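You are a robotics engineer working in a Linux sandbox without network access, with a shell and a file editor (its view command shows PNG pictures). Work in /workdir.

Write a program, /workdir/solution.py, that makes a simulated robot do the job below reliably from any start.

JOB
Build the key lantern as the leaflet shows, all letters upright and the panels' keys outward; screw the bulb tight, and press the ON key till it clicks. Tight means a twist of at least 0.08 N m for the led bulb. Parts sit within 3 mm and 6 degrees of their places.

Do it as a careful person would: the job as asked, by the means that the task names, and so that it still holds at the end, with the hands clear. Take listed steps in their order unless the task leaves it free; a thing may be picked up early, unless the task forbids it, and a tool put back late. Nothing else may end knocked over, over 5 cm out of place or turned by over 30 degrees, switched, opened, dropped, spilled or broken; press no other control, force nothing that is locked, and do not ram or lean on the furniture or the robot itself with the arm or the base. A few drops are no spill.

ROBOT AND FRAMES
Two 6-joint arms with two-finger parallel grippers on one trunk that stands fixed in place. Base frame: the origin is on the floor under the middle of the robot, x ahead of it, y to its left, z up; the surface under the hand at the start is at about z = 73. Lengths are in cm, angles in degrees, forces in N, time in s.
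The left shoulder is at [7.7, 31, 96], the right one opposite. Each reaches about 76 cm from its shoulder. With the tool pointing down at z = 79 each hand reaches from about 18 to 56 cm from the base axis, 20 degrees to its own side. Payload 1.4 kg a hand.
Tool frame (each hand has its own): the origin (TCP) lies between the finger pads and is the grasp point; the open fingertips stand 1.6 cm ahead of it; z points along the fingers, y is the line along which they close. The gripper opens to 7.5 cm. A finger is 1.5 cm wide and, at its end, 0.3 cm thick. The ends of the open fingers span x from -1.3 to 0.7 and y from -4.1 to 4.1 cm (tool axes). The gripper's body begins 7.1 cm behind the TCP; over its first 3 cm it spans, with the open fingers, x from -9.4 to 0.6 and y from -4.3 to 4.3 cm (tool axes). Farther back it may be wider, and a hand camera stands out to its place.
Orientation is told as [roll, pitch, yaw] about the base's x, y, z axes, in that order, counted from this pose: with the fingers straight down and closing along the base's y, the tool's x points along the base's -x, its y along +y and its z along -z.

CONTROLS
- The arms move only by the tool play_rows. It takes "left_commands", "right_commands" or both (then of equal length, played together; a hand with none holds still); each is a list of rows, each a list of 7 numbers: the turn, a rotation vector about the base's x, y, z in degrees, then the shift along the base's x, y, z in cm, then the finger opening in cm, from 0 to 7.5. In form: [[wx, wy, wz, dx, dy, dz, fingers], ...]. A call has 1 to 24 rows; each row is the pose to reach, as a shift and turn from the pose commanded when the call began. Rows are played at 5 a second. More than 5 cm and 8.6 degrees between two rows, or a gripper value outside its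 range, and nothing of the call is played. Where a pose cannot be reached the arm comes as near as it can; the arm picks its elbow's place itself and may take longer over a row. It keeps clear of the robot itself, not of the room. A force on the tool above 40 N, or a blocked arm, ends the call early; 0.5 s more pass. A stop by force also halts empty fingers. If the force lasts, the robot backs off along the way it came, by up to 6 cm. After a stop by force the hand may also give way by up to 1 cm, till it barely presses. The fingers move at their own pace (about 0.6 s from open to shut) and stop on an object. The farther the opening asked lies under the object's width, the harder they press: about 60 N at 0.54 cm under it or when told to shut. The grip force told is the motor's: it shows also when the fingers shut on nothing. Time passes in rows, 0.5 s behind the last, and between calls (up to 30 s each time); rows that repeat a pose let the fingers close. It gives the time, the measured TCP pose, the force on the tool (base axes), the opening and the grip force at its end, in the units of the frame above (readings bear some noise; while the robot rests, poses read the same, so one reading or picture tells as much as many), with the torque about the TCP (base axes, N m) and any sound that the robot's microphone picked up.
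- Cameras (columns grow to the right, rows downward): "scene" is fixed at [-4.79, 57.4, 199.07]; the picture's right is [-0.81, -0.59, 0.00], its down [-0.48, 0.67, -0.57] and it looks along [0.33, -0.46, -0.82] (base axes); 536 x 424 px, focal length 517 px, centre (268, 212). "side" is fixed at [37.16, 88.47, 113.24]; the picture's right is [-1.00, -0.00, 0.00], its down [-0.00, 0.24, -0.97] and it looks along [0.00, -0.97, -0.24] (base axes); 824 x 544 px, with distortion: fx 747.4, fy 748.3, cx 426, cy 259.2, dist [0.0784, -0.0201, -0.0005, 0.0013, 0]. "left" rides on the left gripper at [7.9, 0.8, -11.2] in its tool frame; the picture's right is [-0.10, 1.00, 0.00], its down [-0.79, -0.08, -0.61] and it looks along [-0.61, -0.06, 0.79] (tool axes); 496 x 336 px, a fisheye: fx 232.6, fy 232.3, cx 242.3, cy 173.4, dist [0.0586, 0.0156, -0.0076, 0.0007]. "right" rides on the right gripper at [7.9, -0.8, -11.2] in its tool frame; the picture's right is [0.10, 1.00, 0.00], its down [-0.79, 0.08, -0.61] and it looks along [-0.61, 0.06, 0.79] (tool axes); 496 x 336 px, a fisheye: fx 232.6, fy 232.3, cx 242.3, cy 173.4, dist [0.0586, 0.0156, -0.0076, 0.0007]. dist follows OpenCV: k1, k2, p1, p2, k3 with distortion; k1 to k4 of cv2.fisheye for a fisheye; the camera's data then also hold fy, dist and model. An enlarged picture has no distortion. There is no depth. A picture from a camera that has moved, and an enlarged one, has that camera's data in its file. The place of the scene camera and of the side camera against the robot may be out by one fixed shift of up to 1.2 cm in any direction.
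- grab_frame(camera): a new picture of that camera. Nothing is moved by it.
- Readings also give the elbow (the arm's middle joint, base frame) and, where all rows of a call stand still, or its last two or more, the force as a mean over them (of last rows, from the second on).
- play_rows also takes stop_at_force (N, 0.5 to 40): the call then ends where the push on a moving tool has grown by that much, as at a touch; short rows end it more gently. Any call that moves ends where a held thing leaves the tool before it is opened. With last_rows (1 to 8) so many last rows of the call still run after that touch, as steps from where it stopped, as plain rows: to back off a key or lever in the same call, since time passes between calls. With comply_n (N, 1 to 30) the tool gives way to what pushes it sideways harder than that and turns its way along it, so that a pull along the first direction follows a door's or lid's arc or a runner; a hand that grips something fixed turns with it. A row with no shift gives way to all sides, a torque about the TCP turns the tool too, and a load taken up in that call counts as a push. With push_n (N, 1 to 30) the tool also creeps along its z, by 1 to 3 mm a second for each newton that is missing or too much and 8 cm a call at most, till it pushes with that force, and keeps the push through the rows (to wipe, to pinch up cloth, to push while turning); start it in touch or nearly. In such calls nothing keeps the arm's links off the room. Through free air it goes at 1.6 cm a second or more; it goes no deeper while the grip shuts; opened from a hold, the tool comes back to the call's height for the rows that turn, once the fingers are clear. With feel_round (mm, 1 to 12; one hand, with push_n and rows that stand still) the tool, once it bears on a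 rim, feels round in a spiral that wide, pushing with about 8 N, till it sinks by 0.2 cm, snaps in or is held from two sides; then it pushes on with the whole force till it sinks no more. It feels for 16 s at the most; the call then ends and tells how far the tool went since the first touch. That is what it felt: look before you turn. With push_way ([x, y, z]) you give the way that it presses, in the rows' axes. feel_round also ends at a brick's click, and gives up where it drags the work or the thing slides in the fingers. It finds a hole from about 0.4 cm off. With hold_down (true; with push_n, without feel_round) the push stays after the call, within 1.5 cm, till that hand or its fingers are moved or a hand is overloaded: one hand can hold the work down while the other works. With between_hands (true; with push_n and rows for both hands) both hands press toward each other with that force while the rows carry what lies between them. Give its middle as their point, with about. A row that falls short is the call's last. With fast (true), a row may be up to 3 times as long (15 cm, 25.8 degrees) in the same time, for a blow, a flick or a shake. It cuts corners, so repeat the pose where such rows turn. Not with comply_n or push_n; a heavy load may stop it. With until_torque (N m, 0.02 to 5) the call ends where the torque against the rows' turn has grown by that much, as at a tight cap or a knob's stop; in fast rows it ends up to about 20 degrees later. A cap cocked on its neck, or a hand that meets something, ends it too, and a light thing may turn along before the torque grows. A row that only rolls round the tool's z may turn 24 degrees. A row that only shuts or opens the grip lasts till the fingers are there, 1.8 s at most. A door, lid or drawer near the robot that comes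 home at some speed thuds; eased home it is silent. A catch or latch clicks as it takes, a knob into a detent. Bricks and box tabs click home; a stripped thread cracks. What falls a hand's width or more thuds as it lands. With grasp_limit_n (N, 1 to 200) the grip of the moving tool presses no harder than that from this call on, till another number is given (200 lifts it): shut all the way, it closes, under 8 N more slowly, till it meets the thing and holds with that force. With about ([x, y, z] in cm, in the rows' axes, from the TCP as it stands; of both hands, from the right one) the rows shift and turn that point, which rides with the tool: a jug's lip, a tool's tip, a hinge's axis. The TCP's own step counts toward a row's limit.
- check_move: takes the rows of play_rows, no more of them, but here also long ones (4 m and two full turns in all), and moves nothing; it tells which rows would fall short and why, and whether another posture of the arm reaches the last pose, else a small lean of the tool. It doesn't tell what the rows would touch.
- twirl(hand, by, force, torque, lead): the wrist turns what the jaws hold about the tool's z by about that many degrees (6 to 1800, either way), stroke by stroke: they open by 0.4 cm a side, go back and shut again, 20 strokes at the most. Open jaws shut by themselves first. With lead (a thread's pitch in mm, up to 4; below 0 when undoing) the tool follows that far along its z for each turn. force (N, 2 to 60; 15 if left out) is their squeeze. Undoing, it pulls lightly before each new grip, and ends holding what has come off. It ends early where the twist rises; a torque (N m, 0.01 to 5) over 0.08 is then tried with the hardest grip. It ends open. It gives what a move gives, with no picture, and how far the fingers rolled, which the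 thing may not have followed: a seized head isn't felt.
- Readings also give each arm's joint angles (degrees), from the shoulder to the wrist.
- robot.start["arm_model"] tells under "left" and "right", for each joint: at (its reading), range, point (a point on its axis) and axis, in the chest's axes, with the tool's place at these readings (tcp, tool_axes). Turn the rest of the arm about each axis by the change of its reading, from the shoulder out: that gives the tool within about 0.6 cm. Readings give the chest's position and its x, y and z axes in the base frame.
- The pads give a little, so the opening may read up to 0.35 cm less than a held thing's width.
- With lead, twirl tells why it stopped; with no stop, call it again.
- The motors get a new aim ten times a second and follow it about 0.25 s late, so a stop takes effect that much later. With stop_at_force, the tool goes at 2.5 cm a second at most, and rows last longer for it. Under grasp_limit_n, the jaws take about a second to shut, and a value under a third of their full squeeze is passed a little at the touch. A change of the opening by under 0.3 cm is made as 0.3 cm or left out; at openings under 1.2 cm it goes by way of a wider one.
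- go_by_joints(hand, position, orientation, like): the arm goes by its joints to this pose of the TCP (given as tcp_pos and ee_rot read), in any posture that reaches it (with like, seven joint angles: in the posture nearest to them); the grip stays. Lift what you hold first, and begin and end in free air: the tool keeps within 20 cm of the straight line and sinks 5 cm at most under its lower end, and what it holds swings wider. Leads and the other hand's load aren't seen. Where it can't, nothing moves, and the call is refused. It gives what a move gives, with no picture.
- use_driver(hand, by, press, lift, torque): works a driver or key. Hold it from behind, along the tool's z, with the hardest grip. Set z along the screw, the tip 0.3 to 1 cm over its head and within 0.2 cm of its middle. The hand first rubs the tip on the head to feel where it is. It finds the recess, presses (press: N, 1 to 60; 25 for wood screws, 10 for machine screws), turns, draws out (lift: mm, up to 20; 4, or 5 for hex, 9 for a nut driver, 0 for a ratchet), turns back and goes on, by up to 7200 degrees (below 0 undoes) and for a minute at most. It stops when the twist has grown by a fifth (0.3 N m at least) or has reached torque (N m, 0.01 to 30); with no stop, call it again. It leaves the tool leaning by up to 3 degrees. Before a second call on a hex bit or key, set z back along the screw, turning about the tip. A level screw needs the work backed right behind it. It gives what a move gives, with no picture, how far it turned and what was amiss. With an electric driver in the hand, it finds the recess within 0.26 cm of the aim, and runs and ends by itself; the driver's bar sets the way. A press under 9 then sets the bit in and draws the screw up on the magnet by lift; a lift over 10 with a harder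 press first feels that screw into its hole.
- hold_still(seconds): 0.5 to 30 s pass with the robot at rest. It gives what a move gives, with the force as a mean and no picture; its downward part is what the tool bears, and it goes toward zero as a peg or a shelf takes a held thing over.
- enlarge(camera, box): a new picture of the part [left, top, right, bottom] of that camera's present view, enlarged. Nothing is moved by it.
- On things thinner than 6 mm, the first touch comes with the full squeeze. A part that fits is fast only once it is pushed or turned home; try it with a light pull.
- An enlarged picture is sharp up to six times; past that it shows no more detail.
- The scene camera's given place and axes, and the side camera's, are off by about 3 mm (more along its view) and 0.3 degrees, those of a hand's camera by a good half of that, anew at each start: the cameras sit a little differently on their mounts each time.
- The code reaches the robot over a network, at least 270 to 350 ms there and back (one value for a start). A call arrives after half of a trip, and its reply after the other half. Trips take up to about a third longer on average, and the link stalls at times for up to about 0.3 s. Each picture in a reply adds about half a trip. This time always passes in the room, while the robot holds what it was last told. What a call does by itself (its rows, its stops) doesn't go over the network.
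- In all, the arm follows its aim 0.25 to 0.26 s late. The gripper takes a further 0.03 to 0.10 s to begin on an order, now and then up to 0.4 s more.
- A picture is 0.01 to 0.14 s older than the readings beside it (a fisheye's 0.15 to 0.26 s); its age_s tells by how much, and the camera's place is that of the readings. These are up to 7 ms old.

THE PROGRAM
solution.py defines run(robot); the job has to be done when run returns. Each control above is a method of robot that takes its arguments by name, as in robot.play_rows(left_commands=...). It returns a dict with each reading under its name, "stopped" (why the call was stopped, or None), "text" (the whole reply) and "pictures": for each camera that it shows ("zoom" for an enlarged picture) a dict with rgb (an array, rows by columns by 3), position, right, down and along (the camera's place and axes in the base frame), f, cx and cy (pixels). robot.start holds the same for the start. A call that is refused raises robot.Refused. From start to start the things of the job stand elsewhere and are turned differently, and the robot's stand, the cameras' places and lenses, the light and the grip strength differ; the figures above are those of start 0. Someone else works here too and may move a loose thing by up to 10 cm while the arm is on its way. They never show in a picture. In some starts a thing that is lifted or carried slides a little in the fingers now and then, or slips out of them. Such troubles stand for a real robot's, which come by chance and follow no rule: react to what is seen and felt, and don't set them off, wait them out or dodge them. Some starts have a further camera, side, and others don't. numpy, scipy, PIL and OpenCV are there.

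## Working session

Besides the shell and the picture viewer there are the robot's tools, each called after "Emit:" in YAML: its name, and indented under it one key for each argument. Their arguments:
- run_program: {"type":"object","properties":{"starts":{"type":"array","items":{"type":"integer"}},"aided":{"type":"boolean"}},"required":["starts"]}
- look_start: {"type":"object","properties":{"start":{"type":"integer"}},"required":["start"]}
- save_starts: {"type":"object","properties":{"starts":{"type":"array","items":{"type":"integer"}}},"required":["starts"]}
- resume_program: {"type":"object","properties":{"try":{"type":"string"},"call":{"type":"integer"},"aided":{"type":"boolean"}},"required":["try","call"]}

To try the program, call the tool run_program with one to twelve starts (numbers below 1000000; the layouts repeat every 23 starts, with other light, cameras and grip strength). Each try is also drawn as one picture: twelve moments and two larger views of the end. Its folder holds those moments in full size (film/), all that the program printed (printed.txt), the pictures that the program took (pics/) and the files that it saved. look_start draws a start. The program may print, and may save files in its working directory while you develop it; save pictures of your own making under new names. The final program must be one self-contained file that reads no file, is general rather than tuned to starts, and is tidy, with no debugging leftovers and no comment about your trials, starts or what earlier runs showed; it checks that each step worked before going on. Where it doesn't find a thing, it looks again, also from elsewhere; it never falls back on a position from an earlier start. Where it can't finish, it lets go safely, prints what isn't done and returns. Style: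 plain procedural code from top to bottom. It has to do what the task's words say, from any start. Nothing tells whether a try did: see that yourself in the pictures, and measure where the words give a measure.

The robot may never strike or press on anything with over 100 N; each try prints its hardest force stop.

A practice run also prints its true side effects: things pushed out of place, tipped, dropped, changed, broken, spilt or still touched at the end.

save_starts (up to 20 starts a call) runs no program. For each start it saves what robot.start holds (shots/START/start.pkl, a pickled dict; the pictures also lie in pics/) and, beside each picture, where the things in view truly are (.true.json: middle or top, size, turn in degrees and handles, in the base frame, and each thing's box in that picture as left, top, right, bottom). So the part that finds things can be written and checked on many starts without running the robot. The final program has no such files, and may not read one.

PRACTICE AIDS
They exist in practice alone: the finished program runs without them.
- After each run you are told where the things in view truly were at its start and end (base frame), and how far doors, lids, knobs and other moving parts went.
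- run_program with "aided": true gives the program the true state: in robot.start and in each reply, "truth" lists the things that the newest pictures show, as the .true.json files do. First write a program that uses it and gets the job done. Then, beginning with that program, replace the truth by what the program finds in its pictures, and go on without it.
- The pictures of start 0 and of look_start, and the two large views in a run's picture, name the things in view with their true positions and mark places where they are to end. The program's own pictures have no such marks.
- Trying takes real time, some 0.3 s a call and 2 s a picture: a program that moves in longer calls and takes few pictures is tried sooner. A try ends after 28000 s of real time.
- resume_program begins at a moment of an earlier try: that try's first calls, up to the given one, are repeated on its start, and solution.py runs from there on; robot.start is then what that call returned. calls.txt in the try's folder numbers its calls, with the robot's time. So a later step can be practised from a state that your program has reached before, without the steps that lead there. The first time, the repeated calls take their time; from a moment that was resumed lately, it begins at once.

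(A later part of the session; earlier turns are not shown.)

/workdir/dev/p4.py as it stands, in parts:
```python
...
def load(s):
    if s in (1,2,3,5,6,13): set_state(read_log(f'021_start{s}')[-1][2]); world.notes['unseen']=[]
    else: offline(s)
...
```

View /workdir/m.png

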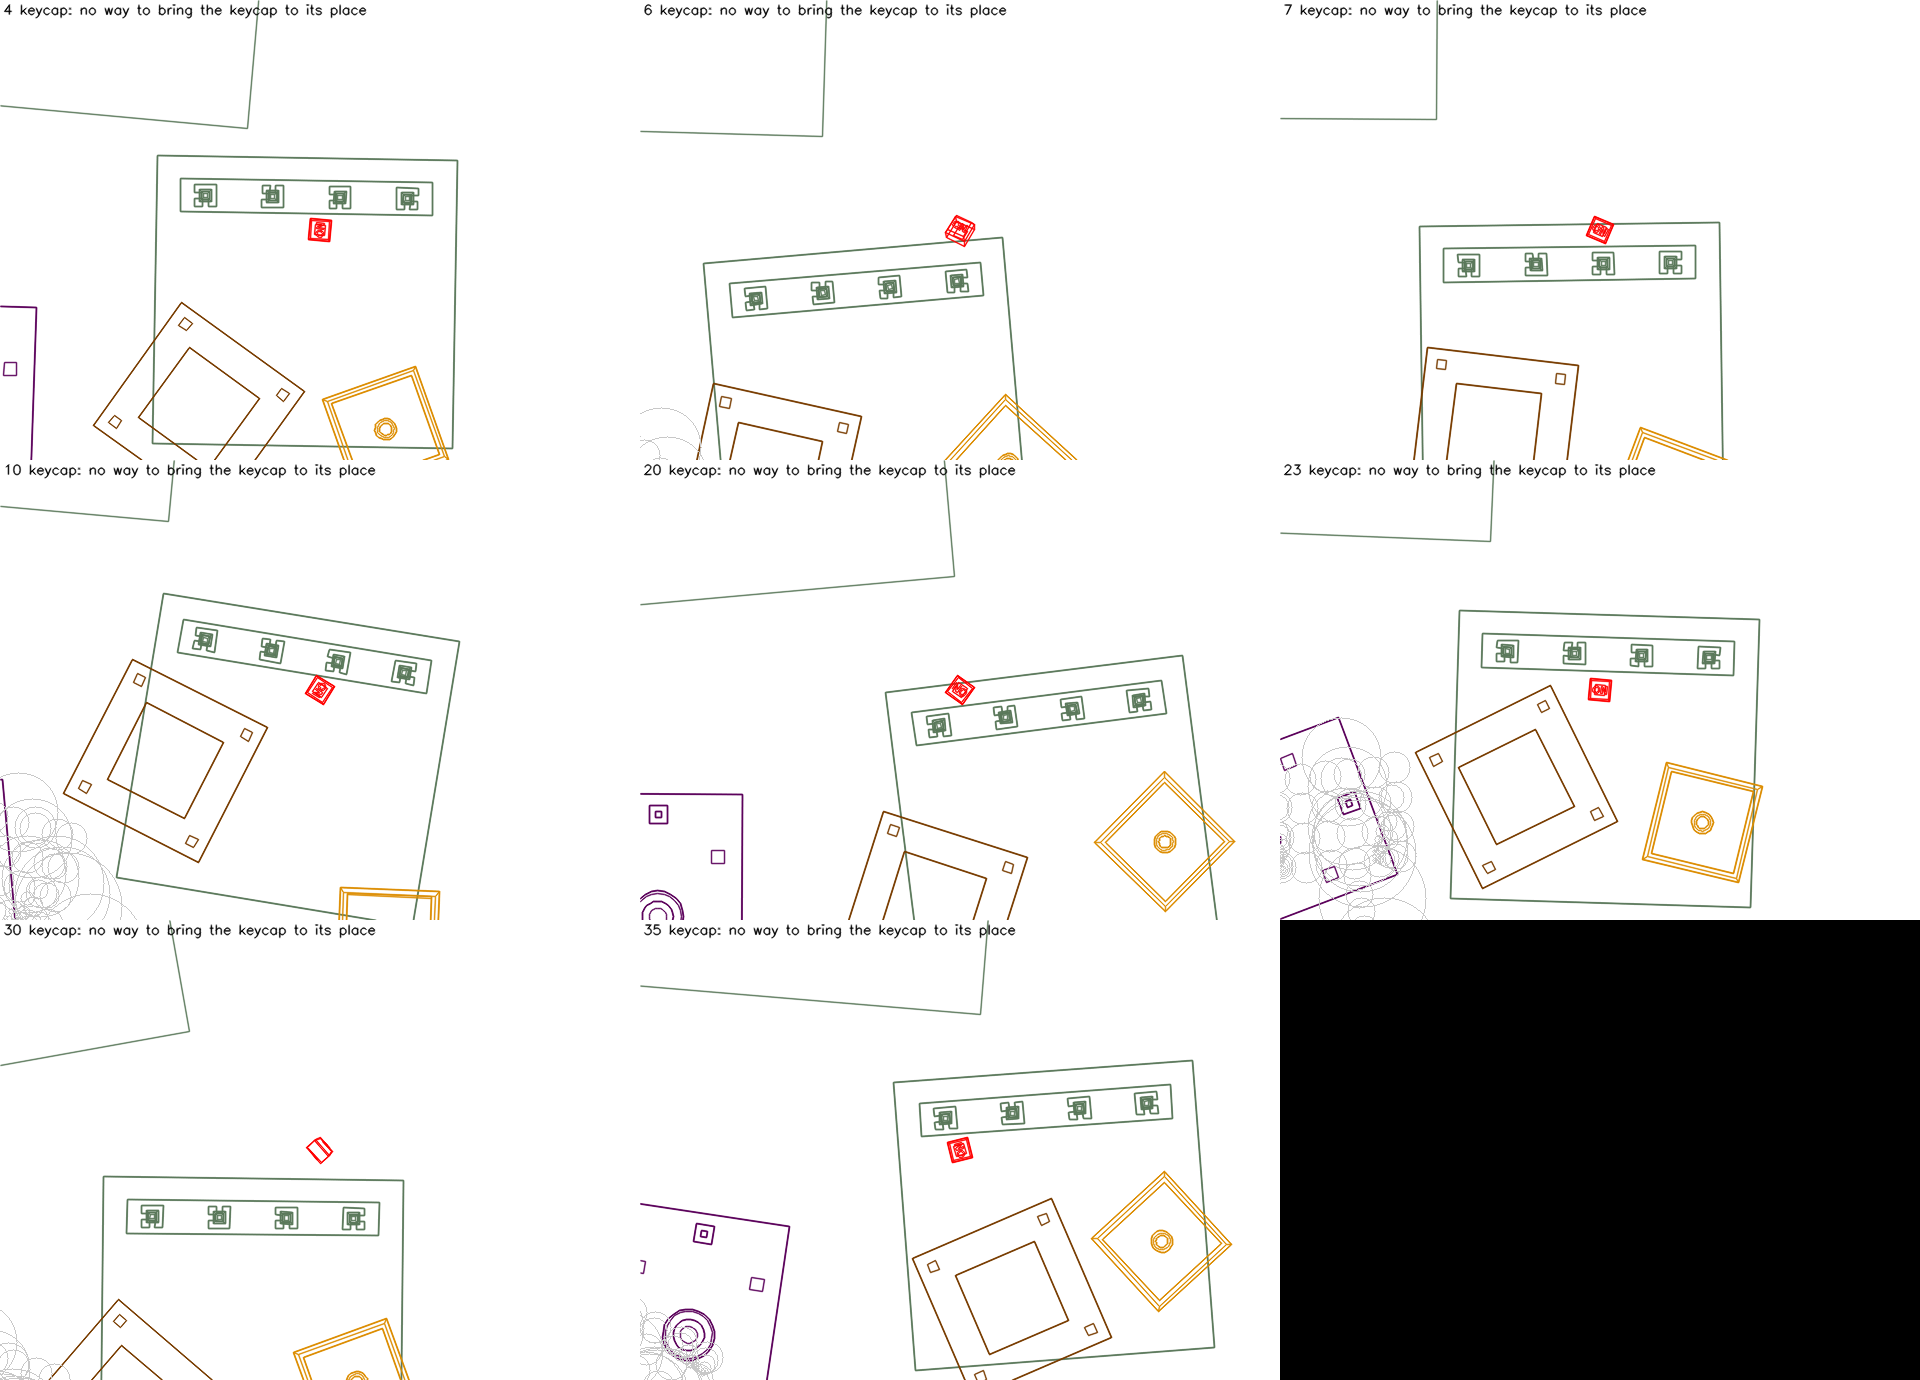

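```bash
cd /workdir; cat src/30_kinematics.py src/40_belief.py src/50_motion.py
```

```text
# ---------------------------------------------------------------- the arms' build (the right mirrors the left)

LOWEST = np.array([-148, -88, 2, -88, 2, -118.0])
HIGHEST = np.array([173, 118, 175, 88, 178, 118.0])
UPPER_ARM, FOREARM, WRIST, TOOL = 26.4, (24.5, 6.0), 7.4, np.array([4.4, 0, 16.63])
SHOULDER = np.array([6, 30, 96.0])
STIFFNESS = np.array([80, 80, 80, 10, 10, 10.0])  # N m per radian
MIRROR = {"left": np.eye(4), "right": np.diag([1.0, -1, 1, 1])}


def links(hand, joints):
    """The poses of upper arm, forearm, wrist and tool."""
    q = np.moveaxis(np.asarray(joints, float), -1, 0)
    upper = shift(*SHOULDER) @ turn(z=-q[0]) @ shift(2) @ turn(y=q[1])
    fore = upper @ shift(z=UPPER_ARM) @ turn(y=q[2] - 90)
    wrist = fore @ shift(FOREARM[0], 0, FOREARM[1]) @ turn(y=q[3] - 90)
    tool = wrist @ shift(z=-WRIST) @ turn(x=q[4] - 90) @ turn(z=q[5]) @ DOWN @ shift(*TOOL)
    return [MIRROR[hand] @ link @ MIRROR[hand] for link in (upper, fore, wrist, tool)]


def forward(hand, joints):
    return links(hand, joints)[-1]


def backward(hand, poses):
    """The joint angles for tool poses, and the room left before the arm is stretched (about in degrees)."""
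    poses = MIRROR[hand] @ poses @ MIRROR[hand]
    axes = poses[..., :3, :3]
    x, y, z = np.moveaxis(poses[..., :3, 3] - axes @ TOOL - SHOULDER, -1, 0)
    heading = np.arctan2(y, x)
    cos, sin = np.cos(heading)[..., None], np.sin(heading)[..., None]
    ahead, aside = cos * axes[..., 0, :] + sin * axes[..., 1, :], cos * axes[..., 1, :] - sin * axes[..., 0, :]
    pitch = np.arctan2(-ahead[..., 2], -axes[..., 2, 2])
    out, up = np.hypot(x, y) - 2 + WRIST * np.sin(pitch), z + WRIST * np.cos(pitch)
    reach, fore = np.hypot(out, up), np.hypot(*FOREARM)
    bend = np.arccos(np.clip((reach ** 2 - UPPER_ARM ** 2 - fore ** 2) / (2 * UPPER_ARM * fore), -1, 1))
    shoulder = np.arctan2(out, up) - np.arctan2(fore * np.sin(bend), UPPER_ARM + fore * np.cos(bend))
    elbow = bend + np.arctan2(FOREARM[1], FOREARM[0])
    joints = [-heading, shoulder, elbow, pitch + np.pi - shoulder - elbow, np.arccos(np.clip(-aside[..., 2], -1, 1)),
              np.arctan2(-aside[..., 0], aside[..., 1])]
    return np.degrees(np.stack(joints, -1)), 6 * (UPPER_ARM + fore - reach)


def jacobian(hand, joints):
    """The tool's twist in the base frame, about the base's origin, per degree of each joint."""
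    poses = forward(hand, joints + np.r_[np.zeros((1, 6)), 0.001 * np.eye(6)])
    steps = poses[1:] @ inverse(poses[0])
    return np.c_[np.radians(turn_of(steps)), steps[:, :3, 3]].T / 0.001


def gravity(joints):
    """How the arm's weight loads each joint, roughly."""
    upper, fore, wrist = np.sin(np.radians(np.cumsum(joints[..., 1:4], -1) - (0, 13.8, 0))).T
    loads = np.zeros(np.shape(joints))
    loads[..., 3] = 0.15 * wrist * np.sin(np.radians(joints[..., 4]))
    loads[..., 2] = loads[..., 3] + 0.45 * fore
    loads[..., 1] = loads[..., 2] + 0.8 * upper
    return loads


# Balls that fill the left arm, as (x, y, z, radius) in the frame of their link.
FINGER_BALLS = np.array([(x, radius, z, radius) for z, radius, row in (
    (1.42, 0.18, (-0.28, 0.1, 0.48)), (0.8, 0.28, (-0.85, -0.25, 0.38)), (0, 0.38, (-1.5, -0.6, 0.28)),
    (-1, 0.6, (-2.3, -1.1, 0.05)), (-2.2, 0.87, (-3.3, -1.8, -0.2)), (-3.6, 1.15, (-5.5, -3, -0.5)),
    (-5, 1.35, (-8.2, -5.7, -3.2, -0.7))) for x in row])
LINK_BALLS = [np.array(balls, float) for balls in (
    [(0, 0, z, 5) for z in (12, 19, 26)],
    [(x, 0, 6, 4.5) for x in (4, 10, 16)] + [(21, 0, 3, 4.5)],
    [(0, 0, 0, 4.5), (0, 0, -7.4, 4), (4.5, 0, -7.4, 3.4), (7, 0, -7.4, 3.4), (0, 0, -4, 4)],
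    [(x, y, -6.6, 1.35) for x in (-8.2, -5.7, -3.2, -0.7) for y in (-3.1, -1, 1, 3.1)]
    + [(-4.4, 0, -10, 3.3), (-4.4, 0, -13, 3.3), (-8.3, 0, -9, 1.8), (9, 0.9, -12.5, 2.4)]
    + [(x, 0.3 + x / 15, -12.3, 1.2) for x in np.arange(-0.5, 7, 1.5)])]


def hand_balls(opening):
    return np.concatenate(LINK_BALLS[3:] + [(FINGER_BALLS + (0, opening / 2, 0, 0)) * (1, side, 1, 1) for side in (-1, 1)])

# ---------------------------------------------------------------- what the robot believes
# Each node has a pose on its parent (None is the room, and a hand's name its tool). The filter's state holds
# a twist for each node and, for each arm, the errors of its joints (offset, sag under weight, slack) and
# a shift of the whole arm.

CAMERAS = {hand: f"{hand} camera" for hand in HANDS}
SLOTS = {hand: slice(21 * i, 21 * i + 21) for i, hand in enumerate(HANDS)}
SLOTS.update({name: slice(42 + 6 * i, 48 + 6 * i) for i, name in enumerate([*CAMERAS.values(), *SHAPES])})
SIZE = 42 + 6 * (len(SLOTS) - 2)
SLACK = np.array([0.17, 0.16, 0.16, 0.26, 0.24, 0.24])
BACKLASH = np.array([0.12, 0.08, 0.04, 0.02, 0.09, 0.07])

world = SimpleNamespace(robot=None, poses={}, parents={}, errors={}, covariance=None, arms={}, placed={}, notes={})


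def joint_error(hand, joints):
    """What the true joint angles have over their readings, backlash aside."""
    offset, sag, slack = world.errors[hand][:18].reshape(3, 6)
    return offset + sag * gravity(joints) + slack


def joints_now(hand):
    arm = world.arms[hand]
    return arm.read + joint_error(hand, arm.read) - arm.side * BACKLASH


def base_of(hand):
    return shift(*world.errors[hand][18:])


def tool_at(hand, joints):
    return base_of(hand) @ forward(hand, joints)


def where(name):
    """The pose of a node or a tool in the base frame."""
    if name is None:
        return np.eye(4)
    if name in HANDS:
        return tool_at(name, joints_now(name))
    return where(world.parents[name]) @ world.poses[name]


def sensitivity(name):
    """How the filter's state moves a node, as a twist in the base frame."""
    if name is not None and name not in HANDS:
        matrix = sensitivity(world.parents[name])
        matrix[:, SLOTS[name]] = adjoint(where(name))
        return matrix
    matrix = np.zeros((6, SIZE))
    if name in HANDS:
        moves = adjoint(base_of(name)) @ jacobian(name, joints_now(name))
        matrix[:, SLOTS[name]] = np.c_[moves, moves * gravity(world.arms[name].read), moves, np.eye(6)[:, 3:]]
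    return matrix


def relative_sensitivity(name, other):
    """How the filter's state moves a node against another, as a twist in the node's own frame."""
    return adjoint(inverse(where(name))) @ (sensitivity(name) - sensitivity(other))


def correct(change):
    for hand in HANDS:
        world.errors[hand] = world.errors[hand] + change[SLOTS[hand]]
    for name in world.poses:
        world.poses[name] = world.poses[name] @ twisted(change[SLOTS[name]])


def observe(rows, misfit, noise):
    """Updates the filter with a linear measurement."""
    gain = world.covariance @ rows.T @ np.linalg.inv(rows @ world.covariance @ rows.T + np.diag(np.square(noise)))
    world.covariance = world.covariance - gain @ rows @ world.covariance
    correct(gain @ misfit)


def loosen(name, angle, length, frame=None):
    """Adds doubt to a node's pose, about the axes of a frame (by default the base's axes at the node)."""
    pose = where(name)
    to_own = adjoint(inverse(pose) @ (shift(*pose[:3, 3]) if frame is None else frame))
    spread = np.r_[np.radians(angle) * np.ones(3), length * np.ones(3)]
    world.covariance[SLOTS[name], SLOTS[name]] += to_own * spread ** 2 @ to_own.T


def assume(name, parent, pose, angle, length, frame=None):
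    """Starts a node afresh at a pose on its parent."""
    world.parents[name], world.poses[name] = parent, pose
    world.covariance[SLOTS[name], :] = world.covariance[:, SLOTS[name]] = 0
    loosen(name, angle, length, frame)


def forget(name):
    world.poses.pop(name, None)
    world.parents.pop(name, None)


def children(name):
    return [child for child in world.poses if world.parents[child] == name and child in SHAPES]


def known(name):
    return name is None or name in HANDS or name in world.poses and known(world.parents[name])


def things():
    return [name for name in SHAPES if known(name)]


def middle_of(name):
    bounds = np.array(SHAPES[name]["bounds"])
    return carry(where(name), [(bounds[:, :3] + bounds[:, 3:6]).max(0) / 2 + (bounds[:, :3] - bounds[:, 3:6]).min(0) / 2])[0]


def size_of(name):
    """The radius of a ball round a thing."""
    return norm(carry(where(name), skin(SHAPES[name]["bounds"])) - middle_of(name), axis=1).max()


def snapshot():
    return dict(world.poses), dict(world.parents), dict(world.errors), world.covariance.copy()


def restore(saved):
    world.poses, world.parents, world.errors, world.covariance = (item.copy() for item in saved)


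def renew_slack(hand, travel):
    """A joint that has travelled takes up its slack anew."""
    kept = np.exp(-travel / 12)
    world.errors[hand] = world.errors[hand] * np.r_[np.ones(12), kept, np.ones(3)]
    scale, index = np.ones(SIZE), np.arange(SIZE)[SLOTS[hand]][12:18]
    scale[index] = kept
    world.covariance *= np.outer(scale, scale)
    world.covariance[index, index] += (1 - kept ** 2) * SLACK ** 2

# ---------------------------------------------------------------- keeping clear

ROOM = [(shift(), bounds) for bounds in (  # the table, the robot's trunk, its mast and its arms' feet
    (60, 0, TABLE - 10, 45, 100, 10, 0), (0, 0, 43, 18.5, 46, 43.5, 0), (-4, 0, 140, 0, 0, 60, 7),
    (6, 30, 90, 0, 0, 8, 5.5), (6, -30, 90, 0, 0, 8, 5.5))]
UNSEEN = [(shift(), (50, 0, 82, 25, 70, 9.5, 0))]  # where tall things may stand that have not been found


def load_of(hand):
    """The things that move with a hand."""
    held = children(hand)
    return held + [child for name in held for child in children(name)]


def arm_balls(hand, joints, opening):
    groups = LINK_BALLS[:3] + [hand_balls(opening)]
    centres = [carry(base_of(hand) @ link @ MIRROR[hand], balls[:, :3]) for link, balls in zip(links(hand, joints), groups)]
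    return np.concatenate(centres, -2), np.concatenate(groups)[:, 3]


def obstacles(hand, skip=()):
    """All that an arm must not hit: the room, the things and the other arm (with no hand given, neither arm)."""
    items = ROOM + UNSEEN * (not all(map(known, STANDING)))
    for name in things():
        if name not in skip and not (hand and name in load_of(hand)):
            items += [(where(name), bounds) for bounds in SHAPES[name]["bounds"]]
    if hand:
        other = OTHER[hand]
        centres, radii = arm_balls(other, joints_now(other), world.arms[other].width)
        items += [(shift(), (*centre, 0, 0, radius + 3, radius + 3)) for centre, radius in zip(centres, radii) if radius > 1.3]
    return scene_of(items)


def scene_of(items):
    frames, bounds = (np.array(column, float) for column in zip(*items))
    return inverse(frames @ shift(*bounds[:, :3].T)), bounds[:, 3:]


def gaps(points, frame, size):
    """How far points lie outside one bound."""
    over = np.abs(points @ frame[:3, :3].T + frame[:3, 3]) - size[:3]
    x, y, z = np.moveaxis(over, -1, 0)
    flat = np.hypot(np.maximum(x, 0), np.maximum(y, 0)) + np.minimum(np.maximum(x, y), 0) - size[3]
    return np.hypot(np.maximum(flat, 0), np.maximum(z, 0)) + np.minimum(np.maximum(flat, z), 0)


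def clearance(centres, radii, scene, enough=4.0):
    """The least gap between balls (last axis but one) and a scene, up to a gap that is enough."""
    shape, centres = centres.shape[:-1], centres.reshape(-1, 3)
    least, radii = np.full(len(centres), enough), np.broadcast_to(radii, shape).ravel()
    lowest = centres[:, 2] - radii - enough
    for frame, size in zip(*scene):
        middle = -frame[:3, 3] @ frame[:3, :3]
        extent = (size[:3] + (size[3], size[3], 0)) @ np.abs(frame[:3, :3])
        near = np.flatnonzero(lowest < middle[2] + extent[2])
        for axis in (1, 0):
            near = near[np.abs(centres[near, axis] - middle[axis]) < extent[axis] + enough + radii[near]]
        least[near] = np.minimum(least[near], gaps(centres[near], frame, size) - radii[near])
    return least.reshape(shape).min(-1)


def skin(bounds):
    """Points on some bounds."""
    points = []
    for x, y, z, a, b, c, radius in bounds:
        for level in np.linspace(z - c, z + c, 2 + int(c)):
            if radius:
                points.append(circle(radius + a, level, x, y, 8))
            else:
                points.append(around(oblong(2 * a, 2 * b, level, x, y), 1 + int(max(a, b))))
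    return np.concatenate(points)


def room_for(hand, joints, scene, opening, load=None):
    """The clearance of an arm in each posture, with a load given as points in the tool's frame."""
    centres, radii = arm_balls(hand, joints, opening)
    if load is not None:
        centres = np.concatenate([centres, carry(tool_at(hand, joints), load)], -2)
        radii = np.r_[radii, np.zeros(len(load))]
    return clearance(centres, radii, scene)


def reach(hand, poses):
    """The true joint angles for tool poses, and their margin to the arm's limits."""
    joints, stretch = backward(hand, inverse(base_of(hand)) @ poses)
    read = joints - world.errors[hand][:6]
    return joints, np.minimum(np.minimum(read - LOWEST, HIGHEST - read).min(-1), stretch)


# ---------------------------------------------------------------- moving the arms

FRICTION = np.array([0.38, 1.2, 0.85, 0.85, 0.72, 0.75])
WEIGHTS = {"plinth": 4.5, "keycap": 0, "bulb": 0.15, "tube": 0.4, "post": 0.2, "panel": 0.6, "frame": 0.8, "roof": 0.7}


def read_pose(reply, hand):
    axes = Rotation.from_euler("xyz", reply[f"{hand}_ee_rot"], degrees=True).as_matrix()
    pose = shift(*reply[f"{hand}_tcp_pos"])
    pose[:3, :3] = axes
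    return pose @ DOWN


def read_joints(reply, hand):
    return (backward(hand, read_pose(reply, hand))[0] + np.delete(reply[f"{hand}_joint angles"], 2)) / 2


def take_readings(reply):
    for hand, arm in world.arms.items():
        joints = read_joints(reply, hand)
        renew_slack(hand, np.maximum(np.abs(joints - arm.read) - 0.1, 0))
        arm.read, arm.width = joints, reply[f"{hand}_gripper_width"]
    world.notes["reply"] = reply
    world.notes["heard"] += "".join(line for line in reply["text"].splitlines() if line.startswith("heard"))
    return reply["stopped"] or ("out of reach" if "out of reach" in reply["text"] else None)


def take_charge():
    """Makes the commanded poses known again, by commanding the poses that the arms are in."""
    for hand, arm in world.arms.items():
        arm.aim = np.clip(arm.read, LOWEST + 1, HIGHEST - 1)
        pose = forward(hand, arm.aim)
        angles = Rotation.from_matrix((pose @ DOWN)[:3, :3]).as_euler("xyz", degrees=True)
        try:
            take_readings(world.robot.go_by_joints(hand=hand, position=pose[:3, 3].tolist(), orientation=angles.tolist()))
        except world.robot.Refused:
            arm.aim = arm.read


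def spaced(hand, corners, length, angle):
    """Postures along a way through corner postures, with steps no longer than given."""
    path = []
    for start, end in zip(corners, corners[1:]):
        poses = forward(hand, np.linspace(start, end, 7))
        far = norm(np.diff(poses[:, :3, 3], axis=0), axis=1).max() / length
        turned = norm(turn_of(poses[1:] @ inverse(poses[:-1])), axis=1).max() / angle
        path += list(np.linspace(start, end, 2 + int(6 * max(far, turned)))[1:])


def play(hand, aims, opening=None, **options):
    """Commands joint angles, one set a row. Returns why the arm stopped early, if it did."""
    arm = world.arms[hand]
    arm.opening = arm.opening if opening is None else float(np.clip(opening, 0, 7.5))
    path = [arm.aim]
    for aim in np.clip(aims, LOWEST + 0.5, HIGHEST - 0.5):
        path += list(spaced(hand, [path[-1], aim], 4.9, 8.4))
    for first in range(1, len(path), 24):
        start, poses = forward(hand, arm.aim), forward(hand, path[first:first + 24])
        rows = np.c_[turn_of(poses @ inverse(start)), poses[:, :3, 3] - start[:3, 3], np.full(len(poses), arm.opening)]
        try:
            stopped = take_readings(world.robot.play_rows(**{f"{hand}_commands": rows.tolist()}, **options))
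        except world.robot.Refused as refusal:
            stopped = str(refusal) or "refused"
        arm.aim = path[first:first + 24][-1]
        if stopped:
            take_charge()
            return stopped
    return None


def aims_for(hand, path):
    """The commands that take the true joints along a path: ahead of it by each moving joint's friction."""
    arm = world.arms[hand]
    path = np.asarray(path, float)
    aims, push, last = [], np.zeros(6), joints_now(hand)
    for joints in path:
        moving = np.abs(joints - last) > 0.12
        push, last = np.where(moving, np.sign(joints - last), push), np.where(moving, joints, last)
        arm.side = np.where(push == 0, arm.side, push)
        lag = np.where(push > 0, arm.lag[0], np.where(push < 0, arm.lag[1], arm.lag.mean(0)))
        aims.append(joints - joint_error(hand, joints) + arm.side * BACKLASH + lag)
    return np.array(aims)


def give(hand, joints, force, point):
    """How far each joint gives while the tool exerts a force at a point."""
    moves = jacobian(hand, joints)
    return np.degrees(np.degrees(force @ (moves[3:] + np.cross(moves[:3].T, point).T)) / 100 / STIFFNESS)


def bearing(hand, joints):
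    """How far each joint gives under what the hand holds."""
    return sum((give(hand, joints, np.array([0, 0, WEIGHTS[kind(name)]]), carry(
        tool_at(hand, joints) @ inverse(where(hand)), [middle_of(name)])[0]) for name in children(hand)), np.zeros(6))


def drive(hand, path, opening=None, learn=False):
    """Moves along a path of true joint angles in free air. Slow moves teach the joints' friction."""
    arm, asked = world.arms[hand], np.abs(path[-1] - joints_now(hand))
    loads = np.linspace(bearing(hand, path[0]), bearing(hand, path[-1]), len(path))
    stopped = play(hand, aims_for(hand, path) + loads, opening)
    if stopped:
        raise Trouble(f"the {hand} arm was stopped: {stopped}")
    short = arm.side * (path[-1] - joints_now(hand))
    for joint in np.flatnonzero(learn & (asked > 0.3)):
        side, way = arm.side[joint], int(arm.side[joint] < 0)
        lag = side * arm.lag[way, joint] + 0.8 * short[joint] - 0.5 * np.clip(short[joint], -0.35, 0.35)
        arm.lag[way, joint] = side * np.clip(lag, 0.3 * FRICTION[joint], 3 * FRICTION[joint])


def raised(hand, joints, count=120):
    """A posture, and random postures above and behind it."""
    pose = tool_at(hand, joints)
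    outward = shift(*pose[:3, 3]) @ turn(z=(1 if hand == "right" else -1) * joints[0])
    up, back, pitch = (random.uniform(0, 1, (count, 3)) * random.uniform(0, 1, (count, 1)) * (24, 16, 40)).T
    found, margin = reach(hand, outward @ shift(-back, 0, up) @ turn(y=-pitch) @ inverse(outward) @ pose)
    return np.r_[[joints], found[margin > 2]]


def clear_way(hand, goal, widths, load):
    """Corner postures on a way to a goal that keeps clear of everything, with the fingers changing half way."""
    start, scene = joints_now(hand), obstacles(hand)
    ends = [room_for(hand, joints, scene, width, load) for joints, width in zip((start, goal), widths)]

    def crowding(way):
        """By which share the clearance falls short of one that grows from either end, at worst and in all."""
        path = spaced(hand, way, 1.5, 5)
        steps, half = np.arange(1, len(path) + 1), len(path) // 2
        wanted = np.minimum(np.minimum(ends[0] + 0.3 * steps, ends[1] + 0.3 * steps[::-1]) - 0.4, 3)
        shares = [(wanted[part] - room_for(hand, path[part], scene, width, load)) / (2 + wanted[part].clip(0) / 3)
                  for part, width in zip((slice(half + 1), slice(half, None)), widths)]
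        shares = np.concatenate(shares).clip(0)
        return shares.max() + 0.05 * shares.sum()

    firsts, lasts = raised(hand, start), raised(hand, goal)
    ways = [(start, firsts[random.integers(len(firsts))], lasts[random.integers(len(lasts))], goal) for _ in range(250)]
    ways.sort(key=lambda way: np.abs(np.diff(way, axis=0) * (1, 1, 1, 0.7, 0.7, 0.5)).max(1).sum())
    least, best = np.inf, None
    for way in [(start, goal)] + ways[:20] + ways[20::4]:
        corners = [corner for corner in way[1:-1] if (corner != start).any() and (corner != goal).any()]
        way = np.array([start, *corners, goal])
        least, best = min((least, best), (crowding(way), way), key=lambda item: item[0])
        if least == 0:
            return best
    best = np.insert(best, (1, -1), (0.7 * best[[0, -1]] + 0.3 * best[[1, -2]]), 0)
    for _ in range(400):
        if least < 0.1:
            break
        way, corner, step = best.copy(), random.integers(1, len(best) - 1), random.uniform(0.5, 4)
        nudge = shift(*random.normal(size=3) * step) @ turn(*random.normal(size=3) * 2 * step)
        way[corner], margin = reach(hand, tool_at(hand, way[corner]) @ nudge)
        if margin > 2:
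            least, best = min((least, best), (crowding(way), way), key=lambda item: item[0])
    report("crowded", None, None, [least, *ends])
    if least > 1.2:
        raise Trouble(f"no clear way for the {hand} arm")
    return best


def slowed(hand, path, opening, load):
    """The rows along a path of postures: the less room there is, the more of them."""
    room = room_for(hand, path, obstacles(hand), opening, load)
    counts = np.ceil(2.4 / np.maximum(np.minimum(room[1:], room[:-1]), 0.6)).astype(int)
    return np.concatenate([np.linspace(start, end, count + 1)[1:] for start, end, count in zip(path, path[1:], counts)])


def travel(hand, goal, opening=None):
    """Takes an arm and its load to a posture by a way that keeps clear of everything. Empty fingers move half way."""
    load = [carry(inverse(where(hand)) @ where(name), skin(SHAPES[name]["bounds"])) for name in load_of(hand)]
    load, opening = (np.concatenate(load), None) if load else (None, opening)
    widths = (world.arms[hand].width, world.arms[hand].width if opening is None else opening)
    way = clear_way(hand, goal, widths, load)
    legs = [spaced(hand, leg, 4.2, 7.3) for leg in zip(way, way[1:])]
    path = np.concatenate([way[:1]] + [np.r_[leg, leg[-1:]] for leg in legs])
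    half = (len(path) - 1) // 2 * (abs(widths[0] - widths[1]) > 0.3)
    if half:
        drive(hand, slowed(hand, path[:half + 1], widths[0], load))
    drive(hand, np.r_[slowed(hand, path[half:], widths[1], load), [goal, goal]], opening)


def straight(hand, pose, step=1.0):
    """Moves the tool to a pose in a straight line."""
    now = where(hand)
    count = 2 + int(max(norm(pose[:3, 3] - now[:3, 3]) / step, norm(turn_of(pose @ inverse(now))) / (3 * step)))
    shares = np.arange(1, count + 1) / count
    path, margin = reach(hand, between(now, pose, 1 - (1 - shares) ** 1.4))
    if margin.min() < 0:
        raise Trouble(f"the {hand} arm cannot reach")
    drive(hand, path, learn=True)


def backed(tools, distance, along):
    """Tool poses moved back along their fingers, or else up."""
    return tools @ shift(z=-distance) if along else shift(z=distance) @ tools


def lift(hand, height, along=False):
    """Raises the tool, or draws it back along its fingers, as straight as the joints' limits allow."""
    shares = np.linspace(0, 1, 3 + int(height))[1:]
    drive(hand, reach(hand, backed(where(hand), height * (1 - (1 - shares) ** 1.4), along))[0])


def settle(hand, pose, tolerance=0.2):
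    """Goes straight to a pose, and on until the readings agree."""
    for _ in range(3):
        straight(hand, pose)
        if norm(where(hand)[:3, 3] - pose[:3, 3]) < tolerance:
            break


def relax(hand):
    """Takes the push off an arm and leaves it where it is."""
    arm = world.arms[hand]
    play(hand, [arm.read + arm.lag.mean(0)] * 2)


def fingers(hand, opening, force=200):
    """Moves the fingers alone, with the arm relaxed, until they are there or press on something."""
    arm = world.arms[hand]
    for _ in range(3):
        play(hand, [arm.read + arm.lag.mean(0)] * 4, opening, grasp_limit_n=force)
        if abs(arm.width - arm.opening) < 0.3 or world.notes["reply"][f"{hand}_grip_force"] > 0.7 * min(force, 30):
            break


def camera_pose(picture):
    pose = shift(*picture["position"])
    pose[:3, :3] = Rotation.from_matrix(np.array([picture[key] for key in ("right", "down", "along")]).T).as_matrix()
    return pose


def station(hand, far, bearing, pitch, height=98.0):
    """A posture above the table from which the camera looks down and outward."""
    pose = shift(*SHOULDER[:2], height) @ turn(z=bearing) @ shift(far) @ turn(y=-pitch) @ DOWN
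    return reach(hand, MIRROR[hand] @ pose @ MIRROR[hand])[0]


def first_doubt(hand):
    """The covariance of an arm's errors. They leave the tool's position nearly right in the middle of its range."""
    joints = station(hand, 40, -10, 0, 80)
    moves = (adjoint(shift(*-forward(hand, joints)[:3, 3])) @ jacobian(hand, joints))[3:]
    ties = np.eye(21)
    ties[18:, :12] = -np.c_[moves, moves * gravity(joints)]
    spread = np.r_[0.7, 0.7, 0.7, 3, 3, 3, np.full(6, 0.7), SLACK, np.full(3, 0.4)]
    return ties * spread ** 2 @ ties.T


def wake_up(robot):
    world.robot, world.covariance = robot, np.zeros((SIZE, SIZE))
    world.notes.update(heard="", moved=[], tried=[])
    for hand in HANDS:
        joints, lens = read_joints(robot.start, hand), robot.start["pictures"][hand]
        mount = inverse(forward(hand, joints)) @ camera_pose(lens)
        world.arms[hand] = SimpleNamespace(read=joints, aim=joints, side=np.zeros(6), lag=np.array([FRICTION, -FRICTION]),
                                           opening=7.5, width=7.5, mount=mount, lens=lens, table=BRIGHT_TABLE)
        world.errors[hand] = np.zeros(21)
        world.covariance[SLOTS[hand], SLOTS[hand]] = first_doubt(hand)
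        assume(CAMERAS[hand], hand, mount, 0.25, 0.16)
    take_charge()
```

```bash
cd /workdir; ls shots | head -50 | tr '\n' ' '; ls dev; python3 - <<'E'
import json,glob,numpy as np
f=sorted(glob.glob('shots/0/pics/*.true.json'))
print(f)
d=json.load(open(f[0])); print(type(d)); 
for t in (d if isinstance(d,list) else d.get('things',d)): print(json.dumps(t)[:220])
E
```

```text
0 1 10 11 12 13 14 15 16 17 18 19 2 20 21 22 23 24 25 26 27 28 29 3 30 31 32 33 34 35 36 37 38 39 4 5 6 7 8 9 018_start0.pkl
018_start23.pkl
__pycache__
a1.py
a2.py
a3.py
a4.py
a5.py
a6.py
a7.py
a8.py
a9.py
armerr.pkl
b1.py
b2.py
b3.py
build.py
c1.py
cols.pkl
dims.py
dry.py
e1.py
ex.py
f1.py
f2.py
feas.py
feas2.py
feas3.py
ff.py
fs.py
idn.py
ins.py
k1.py
k2.py
kin.py
l.sh
lib.py
main.py
mo.py
mont.py
mv.py
p1.py
p2.py
p3.py
p4.py
p5.py
p6.py
q1.py
q2.py
q3.py
q4.py
q5.py
r1.py
r10.py
r2.py
r3.py
r4.py
r5.py
r6.py
r7.py
r8.py
r9.py
rs.py
s1.py
s2.py
sub.py
sum.py
t.py
top.py
top2.py
u1.py
u2.py
u3.py
v.py
vis0.py
w.py
y.py
z.py
['shots/0/pics/000_left.true.json', 'shots/0/pics/000_right.true.json', 'shots/0/pics/000_scene.true.json', 'shots/0/pics/000_side.true.json']
<class 'dict'>
{"name": "lantern plinth", "centre": [46.4, -10.2, 75.7], "size": [14.0, 17.2, 5.4], "yaw": -80.0, "tilt": 0, "foot_top_z": [73.0, 78.4], "box": [6, 143, 78, 215]}
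{"name": "frosted tube", "centre": [57.2, 3.9, 77.9], "size": [5.0, 5.0, 8.0], "yaw": 136.0, "tilt": 0, "foot_top_z": [73.9, 81.9], "box": [74, 201, 109, 242]}
{"name": "corner post", "centre": [61.0, -36.8, 81.1], "size": [1.8, 1.8, 14.3], "yaw": 82.0, "tilt": 0, "foot_top_z": [74.0, 88.3], "box": [-12, 215, 20, 255]}
{"name": "corner post", "centre": [60.2, -42.3, 81.1], "size": [1.8, 1.8, 14.3], "yaw": -8.0, "tilt": 0, "foot_top_z": [74.0, 88.3], "box": [-21, 212, 11, 252]}
{"name": "corner post", "centre": [59.4, -47.9, 81.1], "size": [1.8, 1.8, 14.3], "yaw": 82.0, "tilt": 0, "foot_top_z": [74.0, 88.3], "box": [-29, 210, 2, 249]}
{"name": "corner post", "centre": [58.6, -53.4, 81.1], "size": [1.8, 1.8, 14.3], "yaw": 172.0, "tilt": 0, "foot_top_z": [74.0, 88.3], "box": [-37, 208, -7, 246]}
{"name": "cream key panel", "centre": [40.1, 20.3, 79.4], "size": [9.1, 1.4, 11.0], "yaw": -92.0, "tilt": 2, "foot_top_z": [73.9, 84.9], "box": [82, 149, 144, 188]}
{"name": "red key panel", "centre": [45.5, 20.1, 79.4], "size": [9.1, 1.4, 11.0], "yaw": -92.0, "tilt": 2, "foot_top_z": [73.9, 84.9], "box": [94, 171, 151, 212]}
{"name": "cream key panel", "centre": [56.3, 19.7, 79.4], "size": [9.1, 1.4, 11.0], "yaw": -92.0, "tilt": 2, "foot_top_z": [73.9, 84.9]}
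{"name": "red key panel", "centre": [50.9, 19.9, 79.4], "size": [9.1, 1.4, 11.0], "yaw": -92.0, "tilt": 2, "foot_top_z": [73.9, 84.9], "box": [106, 210, 121, 226]}
{"name": "top frame", "centre": [44.1, -36.0, 74.5], "size": [12.6, 12.6, 1.2], "yaw": 111.0, "tilt": 0, "foot_top_z": [73.9, 75.1], "box": [-29, 153, 10, 201]}
{"name": "lantern roof", "centre": [43.6, -55.0, 75.5], "size": [8.2, 8.2, 3.3], "yaw": -84.0, "tilt": 0, "foot_top_z": [73.9, 77.2], "box": [-44, 169, -25, 191]}
{"name": "led bulb", "centre": [40.6, 3.5, 75.2], "size": [3.5, 3.5, 5.8], "yaw": -79.0, "tilt": 68, "foot_top_z": [72.1, 78.2], "box": [57, 151, 73, 168]}
{"name": "red keycap", "centre": [60.5, -33.1, 74.6], "size": [1.8, 1.8, 1.4], "yaw": 11.0, "tilt": 0, "foot_top_z": [73.9, 75.2], "box": [17, 213, 25, 220]}
{"name": "post board", "centre": [51.2, -43.9, 74.5], "size": [25.0, 24.0, 3.0], "yaw": -98.0, "tilt": 0, "foot_top_z": [73.0, 76.0], "box": [-43, 161, 31, 226]}
{"name": "panel board", "centre": [48.7, 15.0, 74.9], "size": [25.0, 24.0, 3.9], "yaw": -92.0, "tilt": 0, "foot_top_z": [73.0, 76.9], "box": [58, 130, 168, 221]}
```

```bash
cd /workdir; python3 - <<'E'
import json,glob,numpy as np
for s in range(23):
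    T={}; posts=[]; panels=[]
    for f in sorted(glob.glob(f'shots/{s}/pics/*.true.json')):
        d=json.load(open(f))
        for t in d['things']:
            T[t['name']]=t
            if t['name']=='corner post': posts.append(tuple(t['centre'][:2]))
            if 'key panel' in t['name']: panels.append(tuple(t['centre'][:2]))
    def rel(b,p):
        a=np.radians(T[b]['yaw']); d=np.array(p[:2])-T[b]['centre'][:2]; return np.array([[np.cos(a),np.sin(a)],[-np.sin(a),np.cos(a)]])@d
    k=T['red keycap']; r=rel('post board',k['centre'])
    b=T['led bulb']; t=T['frosted tube']
    print(s,'key',r.round(1),'z',k['centre'][2],'tilt',k['tilt'],'dpost %.1f'%min(np.hypot(*(np.array(p)-k['centre'][:2])) for p in posts),
      '| bulb',rel('panel board',b['centre']).round(1),'dpan %.1f'%min(np.hypot(*(np.array(p)-b['centre'][:2])) for p in panels),'| tube',rel('panel board',t['centre']).round(1),t['tilt'],'dpan %.1f'%min(np.hypot(*(np.array(p)-t['centre'][:2])) for p in panels),
      '| frame',rel('post board',T['top frame']['centre']).round(1),'roof',rel('post board',T['lantern roof']['centre']).round(1),'| plinth',T['lantern plinth']['centre'][:2],'A',T['post board']['centre'][:2],'B',T['panel board']['centre'][:2])
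E
```

```text
0 key [-12.    7.7] z 74.6 tilt 0 dpost 3.7 | bulb [11.8 -7.7] dpan 16.8 | tube [10.8  8.9] 0 dpan 15.8 | frame [-6.8 -8.1] roof [12. -6.] | plinth [46.4, -10.2] A [51.2, -43.9] B [48.7, 15.0]
1 key [ -8.3 -15.4] z 73.7 tilt 0 dpost 24.2 | bulb [-14.4 -17.1] dpan 12.6 | tube [18.   1.7] 60 dpan 23.0 | frame [-11.5  -0.5] roof [ 13.  -12.6] | plinth [47.7, -7.4] A [53.0, -38.3] B [52.0, 21.4]
2 key [12.2 13.4] z 73.9 tilt 93 dpost 6.0 | bulb [  1.6 -19. ] dpan 12.2 | tube [ 5.3 11.8] 0 dpan 11.2 | frame [-5.2 -4. ] roof [  7.9 -13.1] | plinth [45.6, -2.5] A [44.8, -29.0] B [44.5, 28.3]
3 key [-11.9   9.8] z 74.6 tilt 0 dpost 3.7 | bulb [-20.3   9.4] dpan 15.4 | tube [5.5 0.3] 0 dpan 10.7 | frame [-10.5  -5.6] roof [ 10.8 -10.3] | plinth [48.5, -8.3] A [46.5, -43.3] B [46.3, 16.8]
4 key [13.5 12.4] z 74.0 tilt 31 dpost 6.3 | bulb [-14.  -14.1] dpan 10.4 | tube [ 4.4 10.5] 0 dpan 9.9 | frame [-10.3 -11.1] roof [ 10.4 -13.8] | plinth [49.7, 2.5] A [44.8, -29.0] B [44.8, 28.0]
5 key [10.2  2.1] z 74.6 tilt 0 dpost 6.8 | bulb [ 14.5 -11.4] dpan 19.8 | tube [ 9.3 16.9] 57 dpan 17.1 | frame [-6.8 -0.9] roof [11.  -9.7] | plinth [52.7, -10.7] A [48.7, -41.7] B [48.5, 18.4]
6 key [ 9.4 -0.5] z 74.6 tilt 0 dpost 9.2 | bulb [15.7 -3.1] dpan 20.7 | tube [17.8  7.6] 90 dpan 22.8 | frame [-5.2 -4.1] roof [ 7.8 -7. ] | plinth [49.2, -10.3] A [52.3, -41.4] B [51.5, 22.4]
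7 key [-10.   12.7] z 74.2 tilt 32 dpost 4.3 | bulb [11.  15.1] dpan 17.8 | tube [12.1  2.6] 0 dpan 17.2 | frame [-2.2 -3.7] roof [11.4 -6.8] | plinth [48.8, -5.9] A [44.9, -31.3] B [47.1, 30.2]Traceback (most recent call last):
  File "<stdin>", line 15, in <module>
  File "<stdin>", line 11, in rel
KeyError: 'panel board'
```

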